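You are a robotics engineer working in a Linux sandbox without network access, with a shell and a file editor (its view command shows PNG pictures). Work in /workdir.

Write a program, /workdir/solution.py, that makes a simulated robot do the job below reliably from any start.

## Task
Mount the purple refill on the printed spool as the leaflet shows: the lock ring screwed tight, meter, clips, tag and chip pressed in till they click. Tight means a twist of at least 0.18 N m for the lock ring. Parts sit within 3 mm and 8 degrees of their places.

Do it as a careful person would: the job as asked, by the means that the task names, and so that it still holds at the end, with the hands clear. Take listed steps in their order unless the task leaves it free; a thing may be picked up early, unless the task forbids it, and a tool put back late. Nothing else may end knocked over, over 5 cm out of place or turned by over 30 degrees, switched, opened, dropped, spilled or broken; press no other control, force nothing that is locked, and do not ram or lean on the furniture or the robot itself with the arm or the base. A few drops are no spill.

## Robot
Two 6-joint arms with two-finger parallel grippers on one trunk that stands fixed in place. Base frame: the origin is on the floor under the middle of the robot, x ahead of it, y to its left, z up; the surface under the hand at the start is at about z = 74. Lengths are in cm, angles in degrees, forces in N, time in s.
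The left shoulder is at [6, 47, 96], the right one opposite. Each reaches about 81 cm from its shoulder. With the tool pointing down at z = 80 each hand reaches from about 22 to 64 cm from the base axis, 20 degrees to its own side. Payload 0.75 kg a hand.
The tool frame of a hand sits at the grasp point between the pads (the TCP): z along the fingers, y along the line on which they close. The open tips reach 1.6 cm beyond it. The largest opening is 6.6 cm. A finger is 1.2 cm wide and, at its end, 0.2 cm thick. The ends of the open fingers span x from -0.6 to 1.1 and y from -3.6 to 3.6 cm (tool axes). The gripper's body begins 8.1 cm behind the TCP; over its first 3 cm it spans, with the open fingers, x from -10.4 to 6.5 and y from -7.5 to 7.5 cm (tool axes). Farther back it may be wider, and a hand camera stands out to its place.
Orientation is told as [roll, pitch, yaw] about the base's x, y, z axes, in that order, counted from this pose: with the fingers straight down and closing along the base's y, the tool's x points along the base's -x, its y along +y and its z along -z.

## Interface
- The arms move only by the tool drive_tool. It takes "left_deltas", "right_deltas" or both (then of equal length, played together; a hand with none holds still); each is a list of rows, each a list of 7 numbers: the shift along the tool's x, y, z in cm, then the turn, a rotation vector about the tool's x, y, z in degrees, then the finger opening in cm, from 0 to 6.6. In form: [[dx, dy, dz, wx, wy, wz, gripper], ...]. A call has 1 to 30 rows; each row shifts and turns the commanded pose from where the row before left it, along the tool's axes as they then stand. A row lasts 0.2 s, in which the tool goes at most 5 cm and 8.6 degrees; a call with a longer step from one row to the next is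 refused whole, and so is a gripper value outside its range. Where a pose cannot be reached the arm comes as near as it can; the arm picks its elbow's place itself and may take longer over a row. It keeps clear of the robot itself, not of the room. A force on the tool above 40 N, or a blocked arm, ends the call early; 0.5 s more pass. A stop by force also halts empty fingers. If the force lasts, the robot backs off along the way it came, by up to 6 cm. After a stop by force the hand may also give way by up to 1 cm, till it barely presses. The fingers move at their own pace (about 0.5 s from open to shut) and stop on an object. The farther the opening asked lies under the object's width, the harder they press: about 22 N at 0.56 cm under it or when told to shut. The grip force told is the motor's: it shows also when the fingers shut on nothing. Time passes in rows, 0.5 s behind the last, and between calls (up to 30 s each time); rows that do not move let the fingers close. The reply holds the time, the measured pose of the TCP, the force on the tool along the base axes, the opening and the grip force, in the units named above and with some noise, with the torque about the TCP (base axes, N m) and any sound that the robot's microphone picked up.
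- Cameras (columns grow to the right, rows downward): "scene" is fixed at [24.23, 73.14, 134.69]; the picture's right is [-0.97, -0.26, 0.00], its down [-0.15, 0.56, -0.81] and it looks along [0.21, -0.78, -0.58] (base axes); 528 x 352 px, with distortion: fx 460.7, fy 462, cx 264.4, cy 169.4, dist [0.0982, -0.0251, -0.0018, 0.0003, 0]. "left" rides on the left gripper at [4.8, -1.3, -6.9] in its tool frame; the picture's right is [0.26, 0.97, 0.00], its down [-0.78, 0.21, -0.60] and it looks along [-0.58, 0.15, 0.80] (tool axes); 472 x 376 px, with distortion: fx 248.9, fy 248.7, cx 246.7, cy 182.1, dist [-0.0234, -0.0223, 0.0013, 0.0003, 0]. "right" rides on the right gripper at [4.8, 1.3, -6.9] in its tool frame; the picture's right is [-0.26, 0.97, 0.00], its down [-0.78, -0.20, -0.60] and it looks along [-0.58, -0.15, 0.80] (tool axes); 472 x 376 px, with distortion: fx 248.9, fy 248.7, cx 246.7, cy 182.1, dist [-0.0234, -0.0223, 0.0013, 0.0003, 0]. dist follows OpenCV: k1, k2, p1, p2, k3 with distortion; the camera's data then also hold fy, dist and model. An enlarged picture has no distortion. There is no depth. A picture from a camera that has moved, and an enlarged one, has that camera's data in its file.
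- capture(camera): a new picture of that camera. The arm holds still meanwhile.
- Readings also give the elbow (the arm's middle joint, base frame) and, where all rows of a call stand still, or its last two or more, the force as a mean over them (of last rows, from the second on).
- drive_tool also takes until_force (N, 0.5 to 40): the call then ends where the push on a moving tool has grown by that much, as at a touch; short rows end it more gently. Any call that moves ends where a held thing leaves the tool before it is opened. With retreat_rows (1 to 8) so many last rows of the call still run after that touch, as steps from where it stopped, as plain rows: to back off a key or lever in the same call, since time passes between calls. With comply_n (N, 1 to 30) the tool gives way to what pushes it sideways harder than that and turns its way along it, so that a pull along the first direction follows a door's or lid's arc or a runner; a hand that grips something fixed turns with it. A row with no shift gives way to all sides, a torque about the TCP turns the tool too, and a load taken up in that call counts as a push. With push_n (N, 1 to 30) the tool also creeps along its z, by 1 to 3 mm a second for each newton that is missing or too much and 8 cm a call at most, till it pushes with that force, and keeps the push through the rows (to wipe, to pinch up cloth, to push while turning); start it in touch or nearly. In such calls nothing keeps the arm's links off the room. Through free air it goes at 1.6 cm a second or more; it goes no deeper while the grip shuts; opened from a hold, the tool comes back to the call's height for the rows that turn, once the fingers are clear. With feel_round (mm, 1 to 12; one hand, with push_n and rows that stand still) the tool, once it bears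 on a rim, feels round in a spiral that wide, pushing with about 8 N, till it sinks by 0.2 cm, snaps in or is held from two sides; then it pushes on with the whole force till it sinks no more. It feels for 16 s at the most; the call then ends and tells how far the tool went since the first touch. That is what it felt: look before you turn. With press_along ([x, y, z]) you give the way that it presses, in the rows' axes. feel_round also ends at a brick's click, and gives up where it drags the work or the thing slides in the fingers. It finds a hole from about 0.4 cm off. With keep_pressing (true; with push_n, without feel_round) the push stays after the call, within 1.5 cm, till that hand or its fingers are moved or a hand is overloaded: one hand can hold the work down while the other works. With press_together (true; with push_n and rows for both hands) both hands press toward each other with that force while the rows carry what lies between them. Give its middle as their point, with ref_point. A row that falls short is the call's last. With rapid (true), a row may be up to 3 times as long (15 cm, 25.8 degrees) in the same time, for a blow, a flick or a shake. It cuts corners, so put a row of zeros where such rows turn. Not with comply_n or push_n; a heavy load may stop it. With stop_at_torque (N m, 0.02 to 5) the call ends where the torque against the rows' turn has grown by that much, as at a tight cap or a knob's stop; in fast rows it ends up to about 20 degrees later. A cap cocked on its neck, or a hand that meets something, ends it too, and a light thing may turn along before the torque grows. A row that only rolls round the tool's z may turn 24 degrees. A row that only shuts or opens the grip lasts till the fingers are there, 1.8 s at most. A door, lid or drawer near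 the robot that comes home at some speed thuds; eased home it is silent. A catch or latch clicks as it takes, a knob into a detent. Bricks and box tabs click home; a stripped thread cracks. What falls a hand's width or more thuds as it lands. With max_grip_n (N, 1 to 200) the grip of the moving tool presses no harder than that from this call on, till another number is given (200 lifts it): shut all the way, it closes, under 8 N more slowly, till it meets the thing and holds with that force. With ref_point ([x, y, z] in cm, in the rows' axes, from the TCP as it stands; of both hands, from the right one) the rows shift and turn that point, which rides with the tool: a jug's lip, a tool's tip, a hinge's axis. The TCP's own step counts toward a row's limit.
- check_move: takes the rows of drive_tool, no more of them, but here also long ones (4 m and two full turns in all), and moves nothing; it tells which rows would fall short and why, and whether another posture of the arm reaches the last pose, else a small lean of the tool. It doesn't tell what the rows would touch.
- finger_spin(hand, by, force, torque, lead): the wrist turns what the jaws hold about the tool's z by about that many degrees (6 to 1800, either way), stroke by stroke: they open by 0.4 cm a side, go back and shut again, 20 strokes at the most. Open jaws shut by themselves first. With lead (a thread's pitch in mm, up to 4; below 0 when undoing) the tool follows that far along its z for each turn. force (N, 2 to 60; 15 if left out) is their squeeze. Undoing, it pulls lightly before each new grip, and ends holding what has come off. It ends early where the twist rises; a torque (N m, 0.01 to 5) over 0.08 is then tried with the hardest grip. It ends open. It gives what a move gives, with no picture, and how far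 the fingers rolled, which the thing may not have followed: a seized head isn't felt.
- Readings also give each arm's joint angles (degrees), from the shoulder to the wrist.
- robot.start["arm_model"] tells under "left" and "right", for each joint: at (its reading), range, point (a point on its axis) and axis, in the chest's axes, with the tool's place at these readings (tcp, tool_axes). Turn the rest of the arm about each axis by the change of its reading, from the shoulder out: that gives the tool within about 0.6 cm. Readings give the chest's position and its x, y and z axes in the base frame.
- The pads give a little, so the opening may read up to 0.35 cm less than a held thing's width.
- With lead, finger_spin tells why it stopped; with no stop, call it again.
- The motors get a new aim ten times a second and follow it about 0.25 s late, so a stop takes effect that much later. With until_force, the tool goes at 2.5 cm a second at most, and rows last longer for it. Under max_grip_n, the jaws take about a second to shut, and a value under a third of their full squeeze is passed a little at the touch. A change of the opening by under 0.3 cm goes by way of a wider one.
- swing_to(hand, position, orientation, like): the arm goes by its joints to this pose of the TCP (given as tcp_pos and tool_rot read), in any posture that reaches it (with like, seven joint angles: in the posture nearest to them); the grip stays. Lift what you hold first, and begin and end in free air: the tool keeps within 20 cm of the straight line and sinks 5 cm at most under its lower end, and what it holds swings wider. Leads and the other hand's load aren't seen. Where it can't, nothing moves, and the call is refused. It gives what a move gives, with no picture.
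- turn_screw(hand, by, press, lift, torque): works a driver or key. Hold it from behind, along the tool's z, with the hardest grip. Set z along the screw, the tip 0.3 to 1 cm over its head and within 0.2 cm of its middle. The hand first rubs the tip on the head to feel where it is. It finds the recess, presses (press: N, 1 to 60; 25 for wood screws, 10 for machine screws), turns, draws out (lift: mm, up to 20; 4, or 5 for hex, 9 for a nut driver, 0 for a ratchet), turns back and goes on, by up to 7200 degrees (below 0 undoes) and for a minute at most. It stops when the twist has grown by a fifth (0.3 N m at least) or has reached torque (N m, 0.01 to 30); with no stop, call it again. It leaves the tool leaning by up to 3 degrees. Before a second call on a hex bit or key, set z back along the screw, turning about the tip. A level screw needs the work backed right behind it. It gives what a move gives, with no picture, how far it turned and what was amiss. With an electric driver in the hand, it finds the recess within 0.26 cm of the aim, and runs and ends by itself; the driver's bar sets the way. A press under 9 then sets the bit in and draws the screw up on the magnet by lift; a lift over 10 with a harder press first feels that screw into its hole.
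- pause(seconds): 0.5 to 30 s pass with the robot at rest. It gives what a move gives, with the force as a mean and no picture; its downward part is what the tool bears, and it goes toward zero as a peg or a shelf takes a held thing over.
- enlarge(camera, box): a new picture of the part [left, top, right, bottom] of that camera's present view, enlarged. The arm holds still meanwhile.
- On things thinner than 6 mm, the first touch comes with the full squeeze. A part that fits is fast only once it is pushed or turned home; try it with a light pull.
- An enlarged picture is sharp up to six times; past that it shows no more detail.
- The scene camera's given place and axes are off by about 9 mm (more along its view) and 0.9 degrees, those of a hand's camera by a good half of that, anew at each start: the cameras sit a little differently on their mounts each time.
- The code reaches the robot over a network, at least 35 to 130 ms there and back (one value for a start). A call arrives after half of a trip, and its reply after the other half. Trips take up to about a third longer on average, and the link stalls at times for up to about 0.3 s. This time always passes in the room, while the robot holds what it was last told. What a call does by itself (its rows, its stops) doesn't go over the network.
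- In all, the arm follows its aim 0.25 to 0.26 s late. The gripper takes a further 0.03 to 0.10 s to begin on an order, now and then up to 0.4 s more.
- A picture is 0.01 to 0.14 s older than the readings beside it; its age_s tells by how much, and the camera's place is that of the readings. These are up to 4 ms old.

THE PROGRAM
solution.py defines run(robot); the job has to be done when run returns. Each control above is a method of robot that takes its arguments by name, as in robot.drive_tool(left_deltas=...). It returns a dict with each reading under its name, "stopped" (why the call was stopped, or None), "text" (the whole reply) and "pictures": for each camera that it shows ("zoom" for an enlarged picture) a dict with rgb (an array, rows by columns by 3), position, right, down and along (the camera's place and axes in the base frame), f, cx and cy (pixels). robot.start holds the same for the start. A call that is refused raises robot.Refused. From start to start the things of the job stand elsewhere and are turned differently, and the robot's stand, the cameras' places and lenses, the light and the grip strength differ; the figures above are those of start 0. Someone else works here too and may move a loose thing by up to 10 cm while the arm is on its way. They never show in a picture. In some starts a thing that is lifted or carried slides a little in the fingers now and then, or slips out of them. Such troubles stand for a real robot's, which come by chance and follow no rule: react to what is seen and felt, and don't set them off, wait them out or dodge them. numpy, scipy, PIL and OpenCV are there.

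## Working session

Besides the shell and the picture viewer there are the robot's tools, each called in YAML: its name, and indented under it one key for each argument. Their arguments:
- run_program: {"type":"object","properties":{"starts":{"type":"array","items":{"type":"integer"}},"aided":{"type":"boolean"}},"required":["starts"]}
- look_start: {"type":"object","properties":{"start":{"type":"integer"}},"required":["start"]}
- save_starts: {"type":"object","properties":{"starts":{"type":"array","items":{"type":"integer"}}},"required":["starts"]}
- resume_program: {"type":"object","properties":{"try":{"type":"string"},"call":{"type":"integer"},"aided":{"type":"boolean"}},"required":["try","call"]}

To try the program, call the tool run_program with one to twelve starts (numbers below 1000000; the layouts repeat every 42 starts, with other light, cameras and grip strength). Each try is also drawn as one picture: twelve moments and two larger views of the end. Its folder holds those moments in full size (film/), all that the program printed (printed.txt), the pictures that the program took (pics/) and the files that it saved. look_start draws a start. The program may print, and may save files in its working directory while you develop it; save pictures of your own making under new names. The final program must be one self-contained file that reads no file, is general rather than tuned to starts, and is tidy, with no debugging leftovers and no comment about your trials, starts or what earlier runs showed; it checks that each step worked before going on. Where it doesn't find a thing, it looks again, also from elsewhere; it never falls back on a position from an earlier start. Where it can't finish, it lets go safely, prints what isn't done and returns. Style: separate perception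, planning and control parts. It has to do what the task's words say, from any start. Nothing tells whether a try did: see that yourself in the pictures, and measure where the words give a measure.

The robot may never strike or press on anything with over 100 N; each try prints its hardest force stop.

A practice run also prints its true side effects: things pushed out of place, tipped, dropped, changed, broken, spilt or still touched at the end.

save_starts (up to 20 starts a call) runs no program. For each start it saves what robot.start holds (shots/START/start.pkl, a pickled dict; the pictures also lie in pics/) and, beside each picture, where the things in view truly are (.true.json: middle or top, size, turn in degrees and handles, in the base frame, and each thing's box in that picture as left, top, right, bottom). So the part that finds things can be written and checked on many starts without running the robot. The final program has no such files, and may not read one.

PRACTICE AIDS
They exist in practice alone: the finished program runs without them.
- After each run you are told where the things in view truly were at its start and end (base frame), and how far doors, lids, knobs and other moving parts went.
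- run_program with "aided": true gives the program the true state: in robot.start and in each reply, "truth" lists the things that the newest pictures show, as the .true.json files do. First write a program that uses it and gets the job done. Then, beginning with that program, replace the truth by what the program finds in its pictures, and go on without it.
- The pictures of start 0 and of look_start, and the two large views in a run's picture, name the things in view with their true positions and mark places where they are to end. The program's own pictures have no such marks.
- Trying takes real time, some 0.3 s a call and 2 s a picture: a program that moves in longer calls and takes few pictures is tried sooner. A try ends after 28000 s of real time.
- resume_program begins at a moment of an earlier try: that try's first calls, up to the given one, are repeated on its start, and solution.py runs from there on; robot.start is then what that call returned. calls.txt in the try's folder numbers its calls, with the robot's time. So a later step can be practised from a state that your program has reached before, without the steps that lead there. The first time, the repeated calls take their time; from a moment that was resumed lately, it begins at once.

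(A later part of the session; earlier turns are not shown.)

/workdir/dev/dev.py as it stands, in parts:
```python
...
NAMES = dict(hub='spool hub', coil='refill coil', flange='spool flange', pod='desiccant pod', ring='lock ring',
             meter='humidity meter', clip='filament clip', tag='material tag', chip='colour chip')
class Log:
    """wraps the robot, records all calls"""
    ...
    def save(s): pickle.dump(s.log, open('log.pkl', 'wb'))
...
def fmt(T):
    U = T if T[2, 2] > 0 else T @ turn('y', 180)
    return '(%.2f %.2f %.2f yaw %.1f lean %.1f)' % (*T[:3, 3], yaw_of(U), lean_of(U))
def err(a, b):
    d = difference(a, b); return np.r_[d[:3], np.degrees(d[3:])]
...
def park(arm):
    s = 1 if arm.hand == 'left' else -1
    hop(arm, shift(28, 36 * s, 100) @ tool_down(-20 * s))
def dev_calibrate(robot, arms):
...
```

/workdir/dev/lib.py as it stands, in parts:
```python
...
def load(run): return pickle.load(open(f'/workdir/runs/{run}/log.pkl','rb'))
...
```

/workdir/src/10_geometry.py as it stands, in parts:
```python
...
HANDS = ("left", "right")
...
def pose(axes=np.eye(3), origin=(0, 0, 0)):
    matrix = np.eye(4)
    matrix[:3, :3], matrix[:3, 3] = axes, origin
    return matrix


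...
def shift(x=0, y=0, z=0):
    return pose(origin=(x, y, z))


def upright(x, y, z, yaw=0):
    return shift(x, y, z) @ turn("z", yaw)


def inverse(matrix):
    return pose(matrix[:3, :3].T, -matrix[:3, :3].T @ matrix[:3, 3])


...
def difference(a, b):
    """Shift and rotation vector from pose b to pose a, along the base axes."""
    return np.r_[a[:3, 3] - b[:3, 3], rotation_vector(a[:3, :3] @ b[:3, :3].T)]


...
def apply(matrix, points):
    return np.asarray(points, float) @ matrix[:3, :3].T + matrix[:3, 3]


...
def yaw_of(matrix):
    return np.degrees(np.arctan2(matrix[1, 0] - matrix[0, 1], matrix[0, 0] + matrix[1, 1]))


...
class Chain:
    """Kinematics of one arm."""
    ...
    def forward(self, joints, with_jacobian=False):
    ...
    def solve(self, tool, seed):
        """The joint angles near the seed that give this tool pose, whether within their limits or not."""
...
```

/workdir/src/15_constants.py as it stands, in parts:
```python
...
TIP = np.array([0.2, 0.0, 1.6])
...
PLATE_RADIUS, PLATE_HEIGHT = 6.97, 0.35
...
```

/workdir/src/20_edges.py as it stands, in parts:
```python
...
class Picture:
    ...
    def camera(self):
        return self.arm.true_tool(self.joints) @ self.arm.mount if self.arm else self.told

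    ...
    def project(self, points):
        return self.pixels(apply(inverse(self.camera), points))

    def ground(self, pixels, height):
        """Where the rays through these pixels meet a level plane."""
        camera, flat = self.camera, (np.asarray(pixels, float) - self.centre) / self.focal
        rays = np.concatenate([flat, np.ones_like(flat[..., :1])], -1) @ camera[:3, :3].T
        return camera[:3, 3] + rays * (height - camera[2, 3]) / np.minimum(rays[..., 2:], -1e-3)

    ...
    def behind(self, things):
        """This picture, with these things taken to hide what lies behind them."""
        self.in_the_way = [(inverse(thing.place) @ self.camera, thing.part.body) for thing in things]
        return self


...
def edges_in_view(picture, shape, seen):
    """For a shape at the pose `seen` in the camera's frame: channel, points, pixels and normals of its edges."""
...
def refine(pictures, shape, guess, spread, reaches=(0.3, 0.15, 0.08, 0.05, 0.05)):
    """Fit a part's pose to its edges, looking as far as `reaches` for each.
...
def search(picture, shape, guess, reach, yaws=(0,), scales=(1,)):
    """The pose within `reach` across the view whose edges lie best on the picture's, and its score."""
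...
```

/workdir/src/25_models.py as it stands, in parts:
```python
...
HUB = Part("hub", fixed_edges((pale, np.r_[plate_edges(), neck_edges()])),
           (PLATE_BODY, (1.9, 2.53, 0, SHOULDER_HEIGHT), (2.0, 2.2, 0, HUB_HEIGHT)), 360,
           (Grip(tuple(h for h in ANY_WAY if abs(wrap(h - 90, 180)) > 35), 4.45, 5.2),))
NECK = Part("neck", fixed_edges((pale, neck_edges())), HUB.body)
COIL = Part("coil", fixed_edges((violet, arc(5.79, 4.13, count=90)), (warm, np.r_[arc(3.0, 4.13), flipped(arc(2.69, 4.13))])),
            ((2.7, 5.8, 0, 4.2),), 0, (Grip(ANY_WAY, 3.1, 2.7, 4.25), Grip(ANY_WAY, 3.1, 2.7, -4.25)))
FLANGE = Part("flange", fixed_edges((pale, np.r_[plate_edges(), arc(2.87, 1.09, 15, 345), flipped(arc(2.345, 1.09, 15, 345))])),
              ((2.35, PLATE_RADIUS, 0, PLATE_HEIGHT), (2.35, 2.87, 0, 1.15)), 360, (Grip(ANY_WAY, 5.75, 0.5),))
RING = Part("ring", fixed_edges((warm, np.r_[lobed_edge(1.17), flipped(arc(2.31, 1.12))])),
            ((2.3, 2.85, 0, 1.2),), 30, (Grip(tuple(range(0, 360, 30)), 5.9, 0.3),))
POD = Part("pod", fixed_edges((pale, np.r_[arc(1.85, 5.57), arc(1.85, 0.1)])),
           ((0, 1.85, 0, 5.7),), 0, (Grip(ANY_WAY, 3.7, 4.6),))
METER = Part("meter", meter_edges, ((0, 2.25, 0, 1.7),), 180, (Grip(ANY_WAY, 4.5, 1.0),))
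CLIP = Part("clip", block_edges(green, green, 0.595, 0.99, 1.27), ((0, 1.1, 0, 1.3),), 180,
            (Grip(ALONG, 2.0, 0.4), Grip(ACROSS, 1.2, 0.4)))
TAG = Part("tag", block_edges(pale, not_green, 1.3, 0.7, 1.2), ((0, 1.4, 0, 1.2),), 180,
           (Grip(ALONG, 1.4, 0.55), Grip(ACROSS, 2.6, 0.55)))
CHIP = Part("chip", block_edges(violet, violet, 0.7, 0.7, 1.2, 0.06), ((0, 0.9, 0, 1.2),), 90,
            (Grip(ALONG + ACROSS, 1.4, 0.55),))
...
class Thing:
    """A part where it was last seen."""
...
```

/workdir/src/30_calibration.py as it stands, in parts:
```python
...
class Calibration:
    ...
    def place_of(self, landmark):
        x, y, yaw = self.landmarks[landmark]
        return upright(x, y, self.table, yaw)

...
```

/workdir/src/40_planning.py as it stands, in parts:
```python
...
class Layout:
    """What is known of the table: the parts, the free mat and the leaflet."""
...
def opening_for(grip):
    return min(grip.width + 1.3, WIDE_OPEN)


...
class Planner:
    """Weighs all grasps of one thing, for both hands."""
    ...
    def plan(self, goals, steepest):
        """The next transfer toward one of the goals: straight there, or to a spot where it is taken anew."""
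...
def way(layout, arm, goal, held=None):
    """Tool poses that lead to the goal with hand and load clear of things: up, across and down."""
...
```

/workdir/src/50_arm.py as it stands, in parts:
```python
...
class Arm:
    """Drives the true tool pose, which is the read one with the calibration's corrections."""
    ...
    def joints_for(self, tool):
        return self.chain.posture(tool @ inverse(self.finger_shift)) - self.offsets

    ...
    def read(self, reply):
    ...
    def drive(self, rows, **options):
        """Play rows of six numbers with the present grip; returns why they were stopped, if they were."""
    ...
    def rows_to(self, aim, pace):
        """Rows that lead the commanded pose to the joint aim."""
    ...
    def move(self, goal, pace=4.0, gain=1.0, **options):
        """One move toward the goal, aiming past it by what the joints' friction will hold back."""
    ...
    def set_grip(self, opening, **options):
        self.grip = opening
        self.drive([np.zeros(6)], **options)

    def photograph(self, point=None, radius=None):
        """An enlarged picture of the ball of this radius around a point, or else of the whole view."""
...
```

```bash
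cd /workdir; cat src/50_arm.py dev/dev.py dev/lib.py dev/build.sh dev/x1.py dev/p1.py
```

```text
# ======================================================================
# Control: one arm with its hand and camera.
# ======================================================================

class Arm:
    """Drives the true tool pose, which is the read one with the calibration's corrections."""

    DEAD_BAND = np.radians([0.12, 0.55, 0.3, 0, 0, 0])
    NOTICEABLE = np.radians([0.04, 0.12, 0.15, 0.1, 0.1, 0.1])

    def __init__(self, robot, hand):
        self.robot, self.hand = robot, hand
        self.chain = Chain(robot.start, hand)
        self.lens = robot.start["pictures"][hand]
        self.told_mount = inverse(self.chain.rest_tool) @ camera_pose(self.lens)
        self.correct(np.zeros(15))
        self.joints, self.aim, self.lag = self.chain.rest.copy(), self.chain.rest.copy(), np.zeros(6)
        self.grip = WIDE_OPEN
        self.read(robot.start)

    def correct(self, corrections):
        """Take on joint offsets (6), a shift of the fingers (3) and a twist of the camera's mount (6)."""
        self.corrections = np.array(corrections)
        self.offsets, self.finger_shift = corrections[:6], shift(*corrections[6:9])
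        self.mount = self.told_mount @ from_twist(corrections[9:])

    def true_tool(self, joints):
        return self.chain.forward(joints + self.offsets) @ self.finger_shift

    def joints_for(self, tool):
        return self.chain.posture(tool @ inverse(self.finger_shift)) - self.offsets

    @property
    def tool(self):
        return self.true_tool(self.joints)

    def read(self, reply):
        roll, pitch, yaw = reply[f"{self.hand}_tool_rot"]
        told = upright(*reply[f"{self.hand}_tcp_pos"], yaw) @ turn("y", pitch) @ turn("x", roll) @ turn("y", 180)
        self.joints = self.chain.solve(told, np.radians(reply[f"{self.hand}_joint angles"])[Chain.JOINTS])
        self.opening = reply[f"{self.hand}_opening"]
        self.force = np.array(reply[f"{self.hand}_ft_force"])
        self.torque = np.array(reply[f"{self.hand}_torque"])
        self.reply = reply

    def drive(self, rows, **options):
        """Play rows of six numbers with the present grip; returns why they were stopped, if they were."""
        for first in range(0, len(rows), 30):
            deltas = [[*map(float, row), float(self.grip)] for row in rows[first:first + 30]]
            self.read(self.robot.drive_tool(**{f"{self.hand}_deltas": deltas}, **options))
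            if self.reply["stopped"]:
                break
        return self.reply["stopped"]

    def rows_to(self, aim, pace):
        """Rows that lead the commanded pose to the joint aim."""
        def steps(count):
            path = self.chain.path(self.aim, aim, count)
            return np.array([to_twist(inverse(a) @ b) for a, b in zip(path, path[1:])]) * np.r_[1, 1, 1, [180 / np.pi] * 3]

        shifts, turns = np.linalg.norm(steps(8).reshape(8, 2, 3), axis=2).max(0) * 8
        return steps(int(max(shifts / pace, turns / min(7.5, 2.5 * pace + 1))) + 1)

    def between(self, start, end, count):
        return self.chain.path(self.joints_for(start), self.joints_for(end), count, start, end)

    def move(self, goal, pace=4.0, gain=1.0, **options):
        """One move toward the goal, aiming past it by what the joints' friction will hold back."""
        before, change = self.joints, gain * (self.joints_for(goal) - self.joints)
        lead = np.clip(np.abs(change) / self.NOTICEABLE, 0, 1) * (np.sign(change) * self.DEAD_BAND - self.lag)
        aim = self.aim + change + lead
        stopped = self.drive(self.rows_to(aim, pace), **options)
        moved = self.joints - before
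        lag = np.clip(self.lag + aim - self.aim - moved, -self.DEAD_BAND, self.DEAD_BAND)
        self.lag = np.where(np.abs(moved) > np.radians(0.15), np.sign(moved) * self.DEAD_BAND, lag)
        self.aim = self.joints + self.lag if stopped else aim
        return stopped

    def set_grip(self, opening, **options):
        self.grip = opening
        self.drive([np.zeros(6)], **options)

    def photograph(self, point=None, radius=None):
        """An enlarged picture of the ball of this radius around a point, or else of the whole view."""
        height, width = self.lens["rgb"].shape[:2]
        half = middle = np.array([width, height]) / 2
        if point is not None:
            x, y, depth = apply(inverse(self.tool @ self.mount), point)
            slant = 1 + (x * x + y * y) / depth ** 2
            half = half * np.clip(self.lens["f"] * radius * slant / depth / half[1], 1 / 6, 1)
            middle = np.array([x, y]) / depth * self.lens["f"] + [self.lens["cx"], self.lens["cy"]]
            middle = np.clip(middle, half, np.array([width, height]) - half)
        box = [float(value) for value in np.r_[middle - half, middle + half]]
        return Picture(self.robot.enlarge(camera=self.hand, box=box)["pictures"]["zoom"], self)

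    def sight(self, rise=17):
        """The camera's frame on the hand, turned so that its z axis passes above the fingers."""
        return self.mount @ turn("x", rise)

    def viewpoint(self, point, distance, axes):
        """The tool pose with these axes that has the point in sight at this distance."""
        return pose(axes[:3, :3], point - axes[:3, :3] @ apply(self.sight(), [0, 0, distance]))

    def aimed(self, tool, point):
        """The tool pose turned on the spot, as little as needed, to have the point in sight."""
        for _ in range(6):
            sight = tool @ self.sight()
            way = point - sight[:3, 3]
            tool = displaced(tool, np.r_[0, 0, 0, np.cross(sight[:3, 2], way / np.linalg.norm(way))])
        return tool


# ---------------------------------------------------------------- dev helpers
import pickle, time
np.set_printoptions(precision=2, suppress=True, linewidth=170)
NAMES = dict(hub='spool hub', coil='refill coil', flange='spool flange', pod='desiccant pod', ring='lock ring',
             meter='humidity meter', clip='filament clip', tag='material tag', chip='colour chip')
class Log:
    """wraps the robot, records all calls"""
    def __init__(s, robot):
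        s.r = robot; s.start = robot.start; s.Refused = robot.Refused; s.log = [('start', {}, robot.start)]; s.verbose = False
    def __getattr__(s, name):
        def call(**k):
            r = getattr(s.r, name)(**k); s.log.append((name, k, r))
            extra = [l for l in r.get('text', '').split('\n') if l and not l.startswith(('time_s', 'left', 'right', 'chest', 'taken', 'truth')) and 'times; it has' not in l]
            extra += [l for l in r.get('text', '').split('\n') if 'out of reach' in l]
            if extra: print(f'   #{len(s.log)-1} {name}', extra)
            return r
        return call
    def save(s): pickle.dump(s.log, open('log.pkl', 'wb'))
    def truths(s, part):
        for _, _, r in s.log[::-1]:
            t = [t for t in r.get('truth', []) if t['name'] == NAMES[part]]
            if t: return t
        return []
    def truth(s, part, k=0):
        t = s.truths(part)[k]; return upright(*t['centre'][:2], t['foot_top_z'][0], t['yaw'])
    def n(s): return len(s.log) - 1
def fmt(T):
    U = T if T[2, 2] > 0 else T @ turn('y', 180)
    return '(%.2f %.2f %.2f yaw %.1f lean %.1f)' % (*T[:3, 3], yaw_of(U), lean_of(U))
def err(a, b):
    d = difference(a, b); return np.r_[d[:3], np.degrees(d[3:])]
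def outward(arm, p):
    d = np.asarray(p)[:2] - arm.chain.shoulder[:2]; return np.degrees(np.arctan2(d[1], d[0]))
def reachable(arm, T, margin=2.0):
    if np.linalg.norm(arm.chain.to_wrist(T)) > 60.5 - margin: return False
    q = arm.joints_for(T); return bool(q[4] > .4 and abs(q[3]) < 1.4 and (q > arm.chain.limits[0] + .15).all() and (q < arm.chain.limits[1] - .15).all())
def hop(arm, T, z=92):
    a = arm.tool.copy()
    if a[2, 3] < z - 1: a[2, 3] = z; arm.move(a)
    b = T.copy()
    if b[2, 3] < z - 1:
        b[2, 3] = z; arm.move(b)
    return arm.move(T)
def park(arm):
    s = 1 if arm.hand == 'left' else -1
    hop(arm, shift(28, 36 * s, 100) @ tool_down(-20 * s))
def dev_calibrate(robot, arms):
    cal = Calibration(arms)
    for arm, part, model in ((arms[1], 'flange', FLANGE), (arms[0], 'hub', HUB)):
        W = robot.truth(part); c = W[:3, 3] + [0, 0, 1.5]; h0 = outward(arm, c)
        for k, (r, az, z, dh) in enumerate([(40, 0, 104, 0), (50, -12, 92, 50), (54, 0, 90, 100), (50, 12, 92, -50), (40, 16, 94, -30), (30, 0, 102, 0), (40, -16, 94, 30)]):
            pos = arm.chain.shoulder[:2] + r * np.array([np.cos(np.radians(h0 + az)), np.sin(np.radians(h0 + az))])
            T = arm.aimed(shift(*pos, z) @ tool_down(h0 + dh), c)
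            if not reachable(arm, T) or T[0, 3] > 54: print('skip', k, T[:3, 3], np.degrees(arm.joints_for(T))); continue
            arm.grip = 3.0 if k % 2 else 6.6
            hop(arm, T, 88)
            if k < 4:
                p = arm.photograph(apply(arm.tool, TIP), arm.opening / 2 + 1); M, sup = fit_mount(arm, p)
                print('mount', round(sup, 2), err(M, arm.told_mount))
                if sup > .6: cal.add_mount(arm, M)
            p = arm.photograph(c, 9.5)
            G, sc = search(p, model, W, 2.5, (-6, -3, 0, 3, 6), (.95, .98, 1, 1.02, 1.05))
            X, sup = refine([p], model, G, [1, 1, 1, 5, 5, 5])
            print(part, k, round(sc, 2), round(sup, 2), err(X, W))
            if sup > .5: cal.add_sighting(p, part, X)
        arm.grip = 6.6; park(arm)
    cal.solve()
    for arm in arms: print(arm.hand, np.degrees(arm.corrections[:6]), arm.corrections[6:12], np.degrees(arm.corrections[12:]))
    print('resid', np.array([err(a.true_tool(q) @ a.mount @ X, cal.place_of(l)) for a, q, l, X in cal.sightings]).std(0).round(3).tolist(), cal.table)
    for k in cal.landmarks: print(k, err(cal.place_of(k), robot.truth(k)))
    return cal
import glob,sys
exec(''.join(open(f).read() for f in sorted(glob.glob('/workdir/src/*.py')))+open('/workdir/dev/dev.py').read())
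from mont import mont
def load(run): return pickle.load(open(f'/workdir/runs/{run}/log.pkl','rb'))
class Fake:
    def __init__(s,start): s.start=start
def replay(run,cal=True):
    """yields (index, name, args, reply, arms, picture or None)"""
    L=load(run); rb=Fake(L[0][2]); arms={h:Arm(rb,h) for h in HANDS}
    if cal:
        for a,c in zip(arms.values(),pickle.load(open(f'/workdir/runs/{run}/cal.pkl','rb'))): a.correct(c)
    for i,(n,k,r) in enumerate(L):
        p=None
        if 'left_tcp_pos' in r:
            for a in arms.values(): a.read(r)
        if n=='enlarge': p=Picture(r['pictures']['zoom'],arms.get(k['camera']))
        yield i,n,k,r,arms,p
def overlay(p,model,X,sc=1.5):
    im=cv2.resize(p.rgb.astype(np.uint8)[...,::-1].copy(),None,fx=sc,fy=sc,interpolation=cv2.INTER_CUBIC)
    if model:
      for j,(c,_,px,_) in enumerate(edges_in_view(p,model,inverse(p.camera)@X)):
        for u in px: cv2.circle(im,tuple(int(v) for v in ((u+.5)*sc-.5)*16),14,[(0,0,255),(0,255,255),(255,255,0),(255,0,255)][j%4],-1,cv2.LINE_AA,4)
    return im
#!/bin/bash
# build.sh [extra files]: src/*.py plus extras -> solution.py
cd /workdir; cat src/*.py "$@" > solution.py; python -m py_compile solution.py && rm -rf __pycache__
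def run(robot):
    robot = Log(robot)
    shots = []
    try:
        arms = [Arm(robot, h) for h in HANDS]
        park(arms[0])
        cal = dev_calibrate(robot, arms)
        pickle.dump([a.corrections for a in arms], open('cal.pkl', 'wb'))
        for part, rad, zc in (('coil', 7.5, 2), ('ring', 3.8, .6), ('pod', 4, 3), ('meter', 3, .8), ('clip', 1.6, .6), ('tag', 2, .6), ('chip', 1.5, .6)):
            W = robot.truth(part); c = W[:3, 3] + [0, 0, zc]
            arm = arms[0] if c[1] > 0 else arms[1]; h0 = outward(arm, c)
            arm.set_grip(6.6)
            for dh, tilt, dist in ((0, 0, 15), (80, 0, 15), (-70, -25, 14), (0, 25, 21)):
                T = arm.viewpoint(c, dist + (rad > 3.9) * 6, tool_down(h0 + dh, tilt))
                if not reachable(arm, T) or T[0, 3] > 52 or T[2, 3] < 79: print('skip', part, dh); continue
                hop(arm, T, 88); arm.photograph(c, rad); shots.append((part, robot.n(), robot.truth(part) if part != 'clip' else W))
            if part == 'clip' or part == 'ring':
                arm.set_grip(0)
                T = shift(c[0] + 3.5 + (part == 'ring') * 2, c[1], 74 + 1.6 + 1.0) @ tool_down(h0)
                if reachable(arm, T):
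                    hop(arm, T, 86); arm.move(T); print('above', fmt(arm.tool), arm.force)
                    st = arm.move(shift(z=-2) @ T, pace=.1, until_force=5); print('touch', bool(st), fmt(arm.tool), arm.force)
                    arm.drive([np.zeros(6)] * 6, push_n=8); print('push', fmt(arm.tool), arm.force)
                    arm.drive([[0, 0, -1, 0, 0, 0]]); print('up 1', fmt(arm.tool), arm.force)
                    arm.aim = arm.joints.copy()
            park(arm)
    finally:
        robot.save(); pickle.dump(shots, open('shots.pkl', 'wb'))
from lib import *
import json
PARTS={NAMES[p.name]:p for p in (HUB,COIL,FLANGE,RING,POD,METER,CLIP,TAG,CHIP)}
def truth_layout(T):
    L=Layout()
    for t in T:
        if t['name'] in PARTS: L.things.append(Thing(PARTS[t['name']],upright(*t['centre'][:2],74,t['yaw']+15*(t['name']=='lock ring'))))
    px,py=[t['centre'][:2] for t in T if t['name']=='blue pulley'][0]
    g=np.array([(x,y) for x in range(15,76) for y in range(-35,60)],float)
    room=np.minimum.reduce([g[:,0]-(px-18),px+21-g[:,0],g[:,1]-(py-60),py-2-g[:,1]]); L.mat=(g[room>0],room[room>0])
    L.leaflet=np.array([.93,0,-.36,.93*(px+21)-.36*74]); return L
if __name__=='__main__':
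  for n in range(20):
    S=pickle.load(open(f'/workdir/shots/{n}/start.pkl','rb')); arms=[Arm(Fake(S),h) for h in HANDS]
    L=truth_layout(json.load(open(f'/workdir/shots/{n}/pics/000_scene.true.json'))['things']); hub=L.things[0]
    sp,room=L.free_spots(7.8,[hub]); d=[np.hypot(*(sp-a.chain.shoulder[:2]).T) for a in arms]
    print(n,len(sp),'hub',hub.place[:2,3],'nearest site L %.1f R %.1f'%(d[0].min(),d[1].min()) if len(sp) else '',sp[d[0].argmin()] if len(sp) else '', ' '.join('%s %.0f/%.0f'%(t.part.name,*[min(c.min(),99) for c in Planner(L,arms,t).picking.values()]) for t in L.things))
```

View /workdir/start0/pics/000_scene.png

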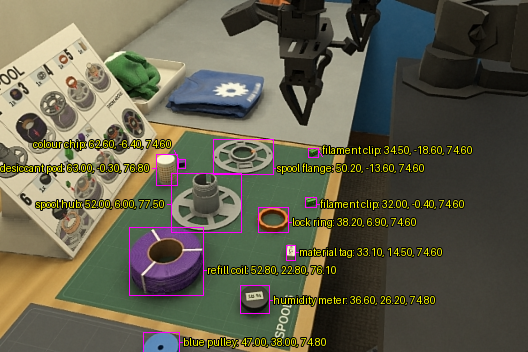

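```bash
cd /workdir; python - <<'E'
import json
d=json.load(open('shots/15/pics/000_scene.true.json'))
for t in d['things']: print(t)
print({k:v for k,v in d.items() if k!='things'})
E
cat dev/mont.py; ls runs/011_start10
```

```text
{'name': 'spool hub', 'centre': [48.4, 17.5, 77.5], 'size': [13.8, 13.8, 7.1], 'yaw': -97.0, 'tilt': 0, 'foot_top_z': [74.0, 81.1], 'box': [271, 162, 309, 196]}
{'name': 'refill coil', 'centre': [41.7, 33.5, 76.1], 'size': [11.6, 11.6, 4.2], 'yaw': -97.0, 'tilt': 0, 'foot_top_z': [74.0, 78.2], 'box': [212, 129, 262, 179]}
{'name': 'spool flange', 'centre': [45.4, -1.3, 74.6], 'size': [13.8, 13.8, 1.2], 'yaw': -19.0, 'tilt': 0, 'foot_top_z': [74.0, 75.2]}
{'name': 'desiccant pod', 'centre': [29.3, 24.3, 76.8], 'size': [3.7, 3.7, 5.7], 'yaw': -101.0, 'tilt': 0, 'foot_top_z': [74.0, 79.7], 'box': [207, 192, 226, 220]}
{'name': 'lock ring', 'centre': [31.3, 12.8, 74.6], 'size': [5.9, 5.9, 1.2], 'yaw': -70.0, 'tilt': 0, 'foot_top_z': [74.0, 75.2], 'box': [243, 230, 271, 257]}
{'name': 'humidity meter', 'centre': [30.9, 48.8, 74.8], 'size': [4.5, 4.5, 1.7], 'yaw': -135.0, 'tilt': 0, 'foot_top_z': [74.0, 75.7], 'box': [154, 131, 174, 149]}
{'name': 'filament clip', 'centre': [34.9, 21.2, 74.6], 'size': [1.2, 2.0, 1.3], 'yaw': -37.0, 'tilt': 0, 'foot_top_z': [74.0, 75.3], 'box': [243, 202, 249, 212]}
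{'name': 'filament clip', 'centre': [30.6, -3.8, 74.6], 'size': [1.2, 2.0, 1.3], 'yaw': 92.0, 'tilt': 0, 'foot_top_z': [74.0, 75.3], 'box': [302, 300, 314, 313]}
{'name': 'material tag', 'centre': [27.9, 0.7, 74.6], 'size': [2.6, 1.4, 1.2], 'yaw': -135.0, 'tilt': 0, 'foot_top_z': [74.0, 75.2], 'box': [278, 290, 286, 306]}
{'name': 'colour chip', 'centre': [32.9, 1.6, 74.6], 'size': [1.4, 1.4, 1.2], 'yaw': -132.0, 'tilt': 0, 'foot_top_z': [74.0, 75.2], 'box': [294, 274, 302, 283]}
{'name': 'blue pulley', 'centre': [42.0, 48.0, 74.8], 'size': [4.6, 4.6, 1.7], 'yaw': 90.0, 'tilt': 0, 'foot_top_z': [74.0, 75.7], 'box': [193, 111, 212, 131]}
{'name': 'leaflet', 'centre': [75.5, 25.5, 87.3], 'size': [42.0, 19.3, 26.5], 'yaw': -97.0, 'tilt': 0, 'foot_top_z': [74.0, 100.5], 'box': [282, -19, 480, 174]}
{'name': 'brown mailer right inner wall', 'centre': [37.3, 57.9, 74.1], 'handles': [[37.3, 55.7, 74.1]], 'moves': 'turns', 'axis': [-1.0, 0.0, 0.0], 'pivot': [37.3, 60.9, 74.1], 'now': -0.0, 'shut_open': [90.0, 0.0], 'box': [145, 93, 188, 124]}
{'name': 'brown mailer right wall top', 'centre': [37.3, 61.2, 74.1], 'moves': 'turns', 'axis': [-1.0, 0.0, 0.0], 'pivot': [37.3, 61.6, 74.1], 'now': -0.0, 'shut_open': [90.0, 0.0], 'box': [143, 93, 176, 111]}
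{'time_s': 0.0}
import sys,cv2,numpy as np
def mont(files,out,cols=2,scale=1.0,rot=False,label=True):
    ims=[cv2.imread(f) if isinstance(f,str) else f for f in files]
    if rot: ims=[i[::-1,::-1].copy() for i in ims]
    ims=[cv2.resize(i,None,fx=scale,fy=scale,interpolation=cv2.INTER_CUBIC if scale>1 else cv2.INTER_AREA) for i in ims]
    h=max(i.shape[0] for i in ims); w=max(i.shape[1] for i in ims)
    rows=(len(ims)+cols-1)//cols
    M=np.zeros((rows*h,cols*w,3),np.uint8)
    for k,i in enumerate(ims):
        if label and isinstance(files[k],str): cv2.putText(i,files[k].split('/')[-1][:-4] if label is True else files[k],(3,12),0,0.4,(0,255,255),1)
        M[k//cols*h:k//cols*h+i.shape[0],k%cols*w:k%cols*w+i.shape[1]]=i
    cv2.imwrite(out,M)
if __name__=='__main__':
    mont(sys.argv[4:],sys.argv[1],int(sys.argv[2]),float(sys.argv[3]))
cal.pkl
calls.txt
film
film.png
log.pkl
pics
printed.txt
shots.pkl
solution.py
```

```bash
cd /workdir; python - <<'E'
import json,numpy as np
from collections import defaultdict
D=defaultdict(list)
for n in range(20):
    seen={}
    for cam in ('scene','left','right'):
        for t in json.load(open(f'shots/{n}/pics/000_{cam}.true.json'))['things']:
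            seen[(t['name'],tuple(t['centre']))]=t
    for (k,c),t in seen.items(): D[k].append(c)
for k,v in D.items():
    v=np.array(v)
    if 'mailer' not in k: print(k,len(v),v.min(0),v.max(0))
E
sed -n 1,12p runs/011_start10/calls.txt; python - <<'E'
import pickle
L=pickle.load(open('/workdir/runs/011_start10/log.pkl','rb'))
print(L[0][2].keys()); print(L[3][2].keys()); print(L[1][2]['text'][:1500])
E
ls /workdir/pics | head -50
```

```text
spool hub 20 [39.  -3.1 77.5] [57.6 22.8 77.5]
refill coil 20 [41.7 17.1 76.1] [59.  39.4 76.1]
spool flange 20 [ 35.7 -25.1  74.6] [58.9  4.1 74.6]
desiccant pod 20 [ 27.3 -17.7  76.8] [63.  39.7 76.8]
lock ring 20 [ 24.  -12.   74.6] [39.7 17.9 74.6]
humidity meter 20 [27.1 12.8 74.8] [63.5 48.8 74.8]
filament clip 40 [ 25.7 -24.2  74.6] [57.  43.6 74.6]
material tag 20 [ 24.5 -20.2  74.6] [46.4 21.2 74.6]
colour chip 20 [ 25.1 -22.8  74.6] [62.6 22.8 74.6]
blue pulley 19 [37.  33.  74.8] [52.  53.  74.8]
leaflet 7 [71.5  0.4 87.3] [76.4 31.3 87.3]
folded blue t-shirt 16 [ 55.  -44.8  75. ] [ 70.8 -29.3  77.1]
1 1.8 s drive_tool
2 3.7 s drive_tool
3 3.8 s enlarge
4 3.9 s enlarge
5 6.2 s drive_tool
6 6.3 s enlarge
7 6.3 s enlarge
8 8.6 s drive_tool
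9 8.7 s enlarge
10 8.8 s enlarge
11 13.0 s drive_tool
12 13.1 s enlarge
dict_keys(['stopped', 'text', 'time_s', 'left_tcp_pos', 'left_tool_rot', 'left_ft_force', 'left_torque', 'left_opening', 'left_gripper_force', 'left_joint angles', 'left_elbow', 'right_tcp_pos', 'right_tool_rot', 'right_ft_force', 'right_torque', 'right_opening', 'right_gripper_force', 'right_joint angles', 'right_elbow', 'chest position', 'chest axes', 'truth', 'pictures', 'arm_model'])
dict_keys(['stopped', 'text', '1.62 times; it has an f, cx and cy of its own', 'truth', 'pictures'])
time_s: 1.8
left_tcp_pos: [28.03, 35.86, 100.16]
left_tool_rot: [-0.4, -0.7, -19.6]
left_ft_force: [2.9, -1.3, 0.0]
left_torque: [-0.05, -0.1, -0.02]
left_opening: 6.6
left_gripper_force: 0.2
left_joint angles: [26.6, -20.6, 0.0, 122.2, 0.3, 77.6, 6.9]
left_elbow: [1.61, 49.2, 126.18]
right_tcp_pos: [33.27, -11.42, 100.02]
right_tool_rot: [-0.6, 0.6, 0.2]
right_ft_force: [0.8, 1.3, 0.4]
right_torque: [0.0, 0.04, -0.03]
right_opening: 6.6
right_gripper_force: 0.0
right_joint angles: [52.4, 18.6, 0.0, 76.2, 0.1, 86.0, 52.2]
right_elbow: [15.3, -34.89, 122.49]
left joints allow a turn about the tool's z of: [180.0, -160.0]
chest position: [0.01, 0.02, 95.99]
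chest axes: [[1.0, 0.0, 0.0], [0.0, 1.0, 0.0], [0.0, 0.0, 1.0]]
```

```bash
cd /workdir; python - <<'E'
s=open('src/50_arm.py').read()
s=s.replace('''        stopped = self.drive(self.rows_to(aim, pace), **options)
        moved = self.joints - before
        lag = np.clip(self.lag + aim - self.aim - moved, -self.DEAD_BAND, self.DEAD_BAND)
        self.lag = np.where(np.abs(moved) > np.radians(0.15), np.sign(moved) * self.DEAD_BAND, lag)
        self.aim = self.joints + self.lag if stopped else aim
        return stopped
''','''        return self.steer(self.aim + change + lead, pace, **options)

    def steer(self, aim, pace=4.0, **options):
        """Lead the command to this joint aim, keeping track of what friction holds back."""
        before, stopped = self.joints, self.drive(self.rows_to(aim, pace), **options)
        moved = self.joints - before
        lag = np.clip(self.lag + aim - self.aim - moved, -self.DEAD_BAND, self.DEAD_BAND)
        self.lag = np.where(np.abs(moved) > np.radians(0.15), np.sign(moved) * self.DEAD_BAND, lag)
        self.aim = self.joints + self.lag if stopped else aim
        return stopped

    def trim(self, point, step):
        """Shift a point near the fingers sideways and turn it (x, y, yaw) by the wrist, whose joints hardly stick."""
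        tool, jacobian = self.chain.forward(self.joints + self.offsets, True)
        sideways = (jacobian[:3] + np.cross(jacobian[3:].T, point - tool[:3, 3]).T)[:2]
        self.steer(self.aim + np.r_[0, 0, 0, np.linalg.solve(np.r_[sideways, jacobian[5:]][:, 3:], step)], 0.5)

    def lean(self, force, rest, pace=0.3):
        """Press straight down with this force, by aiming past the resting aim as far as the joints give."""
        give = self.chain.give(self.joints, [0, 0, -force])
        return self.steer(rest + give, pace)
''').replace('''        before, change = self.joints, gain * (self.joints_for(goal) - self.joints)
''','''        change = gain * (self.joints_for(goal) - self.joints)
''').replace('''        aim = self.aim + change + lead
        return''','''        return''')
open('src/50_arm.py','w').write(s)
E
cat > src/70_handling.py <<'E'


# ======================================================================
# Control: taking, carrying and fitting one part, guided by the hand's camera.
# ======================================================================

class Trouble(Exception):
    """Something did not go as planned."""


def trust(part, across, height, lean, yaw):
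    """How far a fit may move a part from its guess; a round part keeps its yaw."""
    return [across, across, height, lean, lean, yaw if part.symmetry else 0.01]


class Handler:
    """What one hand does with the parts."""

    def __init__(self, arm, layout):
        self.arm, self.layout = arm, layout
        self.held, self.hold = None, None

    def travel(self, goal):
        """Go to a tool pose over the things on the table."""
        if self.held:
            self.held.place = self.arm.tool @ self.hold
        for tool in way(self.layout, self.arm, goal, self.held)[:-1]:
            if np.abs(difference(tool, self.arm.tool) * Chain.LEVER).max() > 0.8 and tool is not goal:
                self.go(tool)
        self.go(goal)

    def go(self, tool, pace=4.0, **options):
        stopped = self.arm.move(tool, pace, **options)
        if self.held:
            self.held.place = self.arm.tool @ self.hold
        if stopped:
            raise Trouble(stopped)

    def locate(self, thing, reach):
        """Correct a thing's place from a picture; it may be this far from where it was thought to be."""
        part = thing.part
        picture = self.arm.photograph(thing.middle, part.radius + reach + 0.3)
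        picture.behind([other for other in self.layout.things if other is not thing])
        guess = thing.place
        if reach > 0.3:
            for span in (reach, 0.3):
                yaws = np.arange(-10, 11, 5) if part.symmetry else (0,)
                found, score = search(picture, part, guess, span, yaws)
                top = picture.ground(picture.project(apply(found, [0, 0, part.height])), guess[2, 3] + part.height)
                guess = upright(*top[:2], guess[2, 3], yaw_of(found))
        place, support = refine([picture], part, guess, trust(part, 0.5, 0.2, 0.5, 5))
        note("locate", part.name, picture, part, place, thing.place, support)
        if support < 0.45:
            return False
        thing.place = place
        return True

    def check_hold(self, across=0.15, lean=3):
        """Correct the held part's pose in the hand from a picture."""
        thing, part = self.held, self.held.part
        thing.place = self.arm.tool @ self.hold
        picture = self.arm.photograph(thing.middle, part.radius + 0.8)
        place, support = refine([picture], part, thing.place, trust(part, across, across, lean, 3))
        note("hold", part.name, picture, part, place, thing.place, support)
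        if support > 0.45:
            thing.place, self.hold = place, inverse(self.arm.tool) @ place
        return support > 0.45

    def settle(self, tool, point, tolerance=0.04):
        """Bring a point that rides with the tool exactly over where it would be at this tool pose."""
        arm = self.arm
        for _ in range(4):
            now = apply(arm.tool, point)
            step = np.r_[(apply(tool, point) - now)[:2], difference(tool, arm.tool)[5]]
            note("settle", step)
            if np.hypot(*step[:2]) < tolerance and abs(step[2]) < np.radians(0.8):
                break
            arm.trim(now, step)

    def take(self, thing, grip, grasp):
        arm, part = self.arm, thing.part
        arm.grip, rim = opening_for(grip), part.height - grip.height
        self.travel(shift(z=rim + 5) @ thing.place @ grasp)
        if not self.locate(thing, 2.0):
            raise Trouble(f"the {part.name} is not where it was")
        self.go(shift(z=rim + 0.8) @ thing.place @ grasp, 2.0)
        if not self.locate(thing, 0.6):
            raise Trouble(f"the {part.name} is not where it was")
        self.settle(thing.place @ grasp, TIP, 0.1)
        self.go(thing.place @ grasp, 0.6)
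        self.settle(thing.place @ grasp, TIP, 0.08)
        note("grasp", difference(arm.tool, thing.place @ grasp))
        arm.set_grip(0)
        note("opening", arm.opening, grip.width)
        if not -0.5 < arm.opening - grip.width < 0.3:
            raise Trouble(f"the {part.name} is not in the fingers")
        hold = inverse(arm.tool) @ thing.place
        hold[1, 3] = inverse(grasp)[1, 3]
        self.held, self.hold = thing, hold
        self.check_hold(0.1, 0.5)
        self.go(shift(z=2) @ arm.tool, 1.0)
        self.check_hold()

    def align(self, target, seat, height):
        """Bring the held part to this height over its seat on the target, and exactly in line with it."""
        arm = self.arm
        for reach in (1.5, 0.3, 0.3):
            self.check_hold()
            if not self.locate(target, reach):
                raise Trouble(f"the {target.part.name} is not where it was")
            goal = target.place @ shift(z=height) @ seat @ inverse(self.hold)
            miss = difference(goal, arm.tool)
            note("align", miss)
            if np.abs(miss[:3]).max() > 0.25 or np.abs(miss[3:5]).max() > np.radians(1):
                self.go(goal, 1.0)
            self.settle(goal, self.hold[:3, 3])

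    def release(self, opening):
        self.arm.set_grip(opening)
        self.held = None
E
cat >> dev/dev.py <<'E'
ROBOT = None
def note(tag, *a):
    n = ROBOT.n() if ROBOT else -1
    if tag in ('locate', 'hold'):
        name, p, part, X, G, sup = a
        print(f'#{n} {tag} {name} sup {sup:.2f} moved', err(X, G), 'z %.2f' % X[2, 3])
        if ROBOT: cv2.imwrite(f'o{n:03d}_{tag}_{name}.jpg', overlay(p, part, X))
    elif tag == 'settle': print(f'#{n}   settle', np.r_[a[0][:2], np.degrees(a[0][2])])
    elif tag in ('align', 'grasp'): print(f'#{n} {tag}', np.r_[a[0][:3], np.degrees(a[0][3:])])
    else: print(f'#{n}', tag, *a)
def overlay(p, model, X, sc=1.5):
    im = cv2.resize(p.rgb.astype(np.uint8)[..., ::-1].copy(), None, fx=sc, fy=sc, interpolation=cv2.INTER_CUBIC)
    if model:
      for j, (c, _, px, _) in enumerate(edges_in_view(p, model, inverse(p.camera) @ X)):
        for u in px: cv2.circle(im, tuple(int(v) for v in ((u + .5) * sc - .5) * 16), 14, [(0, 0, 255), (0, 255, 255), (255, 255, 0), (255, 0, 255)][j % 4], -1, cv2.LINE_AA, 4)
    return im
PARTS = {NAMES[p.name]: p for p in (HUB, COIL, FLANGE, RING, POD, METER, CLIP, TAG, CHIP)}
def truth_layout(T):
    L = Layout()
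    for t in T:
        if t['name'] in PARTS: L.things.append(Thing(PARTS[t['name']], upright(*t['centre'][:2], 74, t['yaw'] + 15 * (t['name'] == 'lock ring'))))
    px, py = ([t['centre'][:2] for t in T if t['name'] == 'blue pulley'] + [(45, 45)])[0]
    g = np.array([(x, y) for x in range(15, 76) for y in range(-35, 60)], float)
    room = np.minimum.reduce([g[:, 0] - (px - 18), px + 21 - g[:, 0], g[:, 1] - (py - 60), py - 2 - g[:, 1]]); L.mat = (g[room > 0], room[room > 0])
    L.leaflet = np.array([.93, 0, -.36, .93 * (px + 23) - .36 * 74]); return L
def dump(obj, name):
    class P(pickle.Pickler):
        def persistent_id(s, o):
            if isinstance(o, Part): return ('part', o.name)
            if isinstance(o, Log): return ('robot',)
            if type(o).__name__ in ('Arm', 'Handler', 'Layout', 'Thing', 'Chain', 'Calibration', 'Job', 'Spool'):
                k = id(o)
                if k not in s.ids: s.ids[k] = o; s.todo.append(o)
                return ('obj', type(o).__name__, k)
    with open(name, 'wb') as f:
        p = P(f); p.ids = {}; p.todo = []; p.dump(obj)
        while p.todo:
            o = p.todo.pop(); p.dump((id(o), o.__dict__))
def undump(name, robot):
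    objs = {}
    class U(pickle.Unpickler):
        def persistent_load(s, k):
            if k[0] == 'part': return globals()[k[1].upper()]
            if k[0] == 'robot': return robot
            if k[2] not in objs: objs[k[2]] = object.__new__(globals()[k[1]])
            return objs[k[2]]
    with open(name, 'rb') as f:
        u = U(f); obj = u.load()
        try:
            while 1:
                k, d = u.load(); objs[k].__dict__.update(d)
        except EOFError: pass
    return obj
E
sed -i '/^def overlay/,$d' dev/lib.py
cat > dev/x2.py <<'E'
def show(arm, tag): note(tag, fmt(arm.tool), 'F', arm.force, 'open', arm.opening)
def run(robot):
    global ROBOT
    ROBOT = robot = Log(robot)
    try:
        arms = [Arm(robot, h) for h in HANDS]
        L = truth_layout(robot.start['truth']); print([t.part.name for t in L.things])
        park(arms[0])
        cal = dev_calibrate(robot, arms)
        T = {t.part.name: t for t in L.things}
        for k in ('hub', 'flange'): T[k].place = cal.place_of(k)
        H = {a: Handler(a, L) for a in arms}
        dump((arms, L, H), 'state_cal.pkl'); note('STATE cal')
        hub, coil = T['hub'], T['coil']
        seats = [upright(0, 0, PLATE_HEIGHT, y) for y in range(0, 360, 15)]
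        goals = [hub.place @ shift(z=4) @ s for s in seats]
        tr = Planner(L, arms, coil).plan(goals, 10)
        h = H[tr.arm]; arm = tr.arm; print(arm.hand, tr.final, fmt(coil.place @ tr.grasp), fmt(tr.goal @ tr.grasp))
        h.take(coil, tr.grip, tr.grasp); show(arm, 'lifted')
        seat = shift(z=-4) @ inverse(hub.place) @ tr.goal
        h.travel(hub.place @ shift(z=8.5) @ seat @ inverse(h.hold)); show(arm, 'over')
        dump((arms, L, H, seat), 'state_over.pkl'); note('STATE over')
        try: h.align(hub, seat, 7.3)
        except Trouble as e: print(e)
        for z in (5.5, 4.4):
            g = hub.place @ shift(z=z) @ seat @ inverse(h.hold)
            h.go(g, .6); h.settle(g, h.hold[:3, 3]); h.check_hold(); h.locate(Thing(NECK, hub.place), .3); show(arm, 'down')
        h.release(4.4); show(arm, 'released')
        arm.move(shift(z=6) @ arm.tool); arm.photograph()
        dump((arms, L, H), 'state_coil.pkl'); note('STATE coil')
    finally:
        robot.save()
E
dev/build.sh dev/dev.py dev/x2.py
```

```text
(no output)
```

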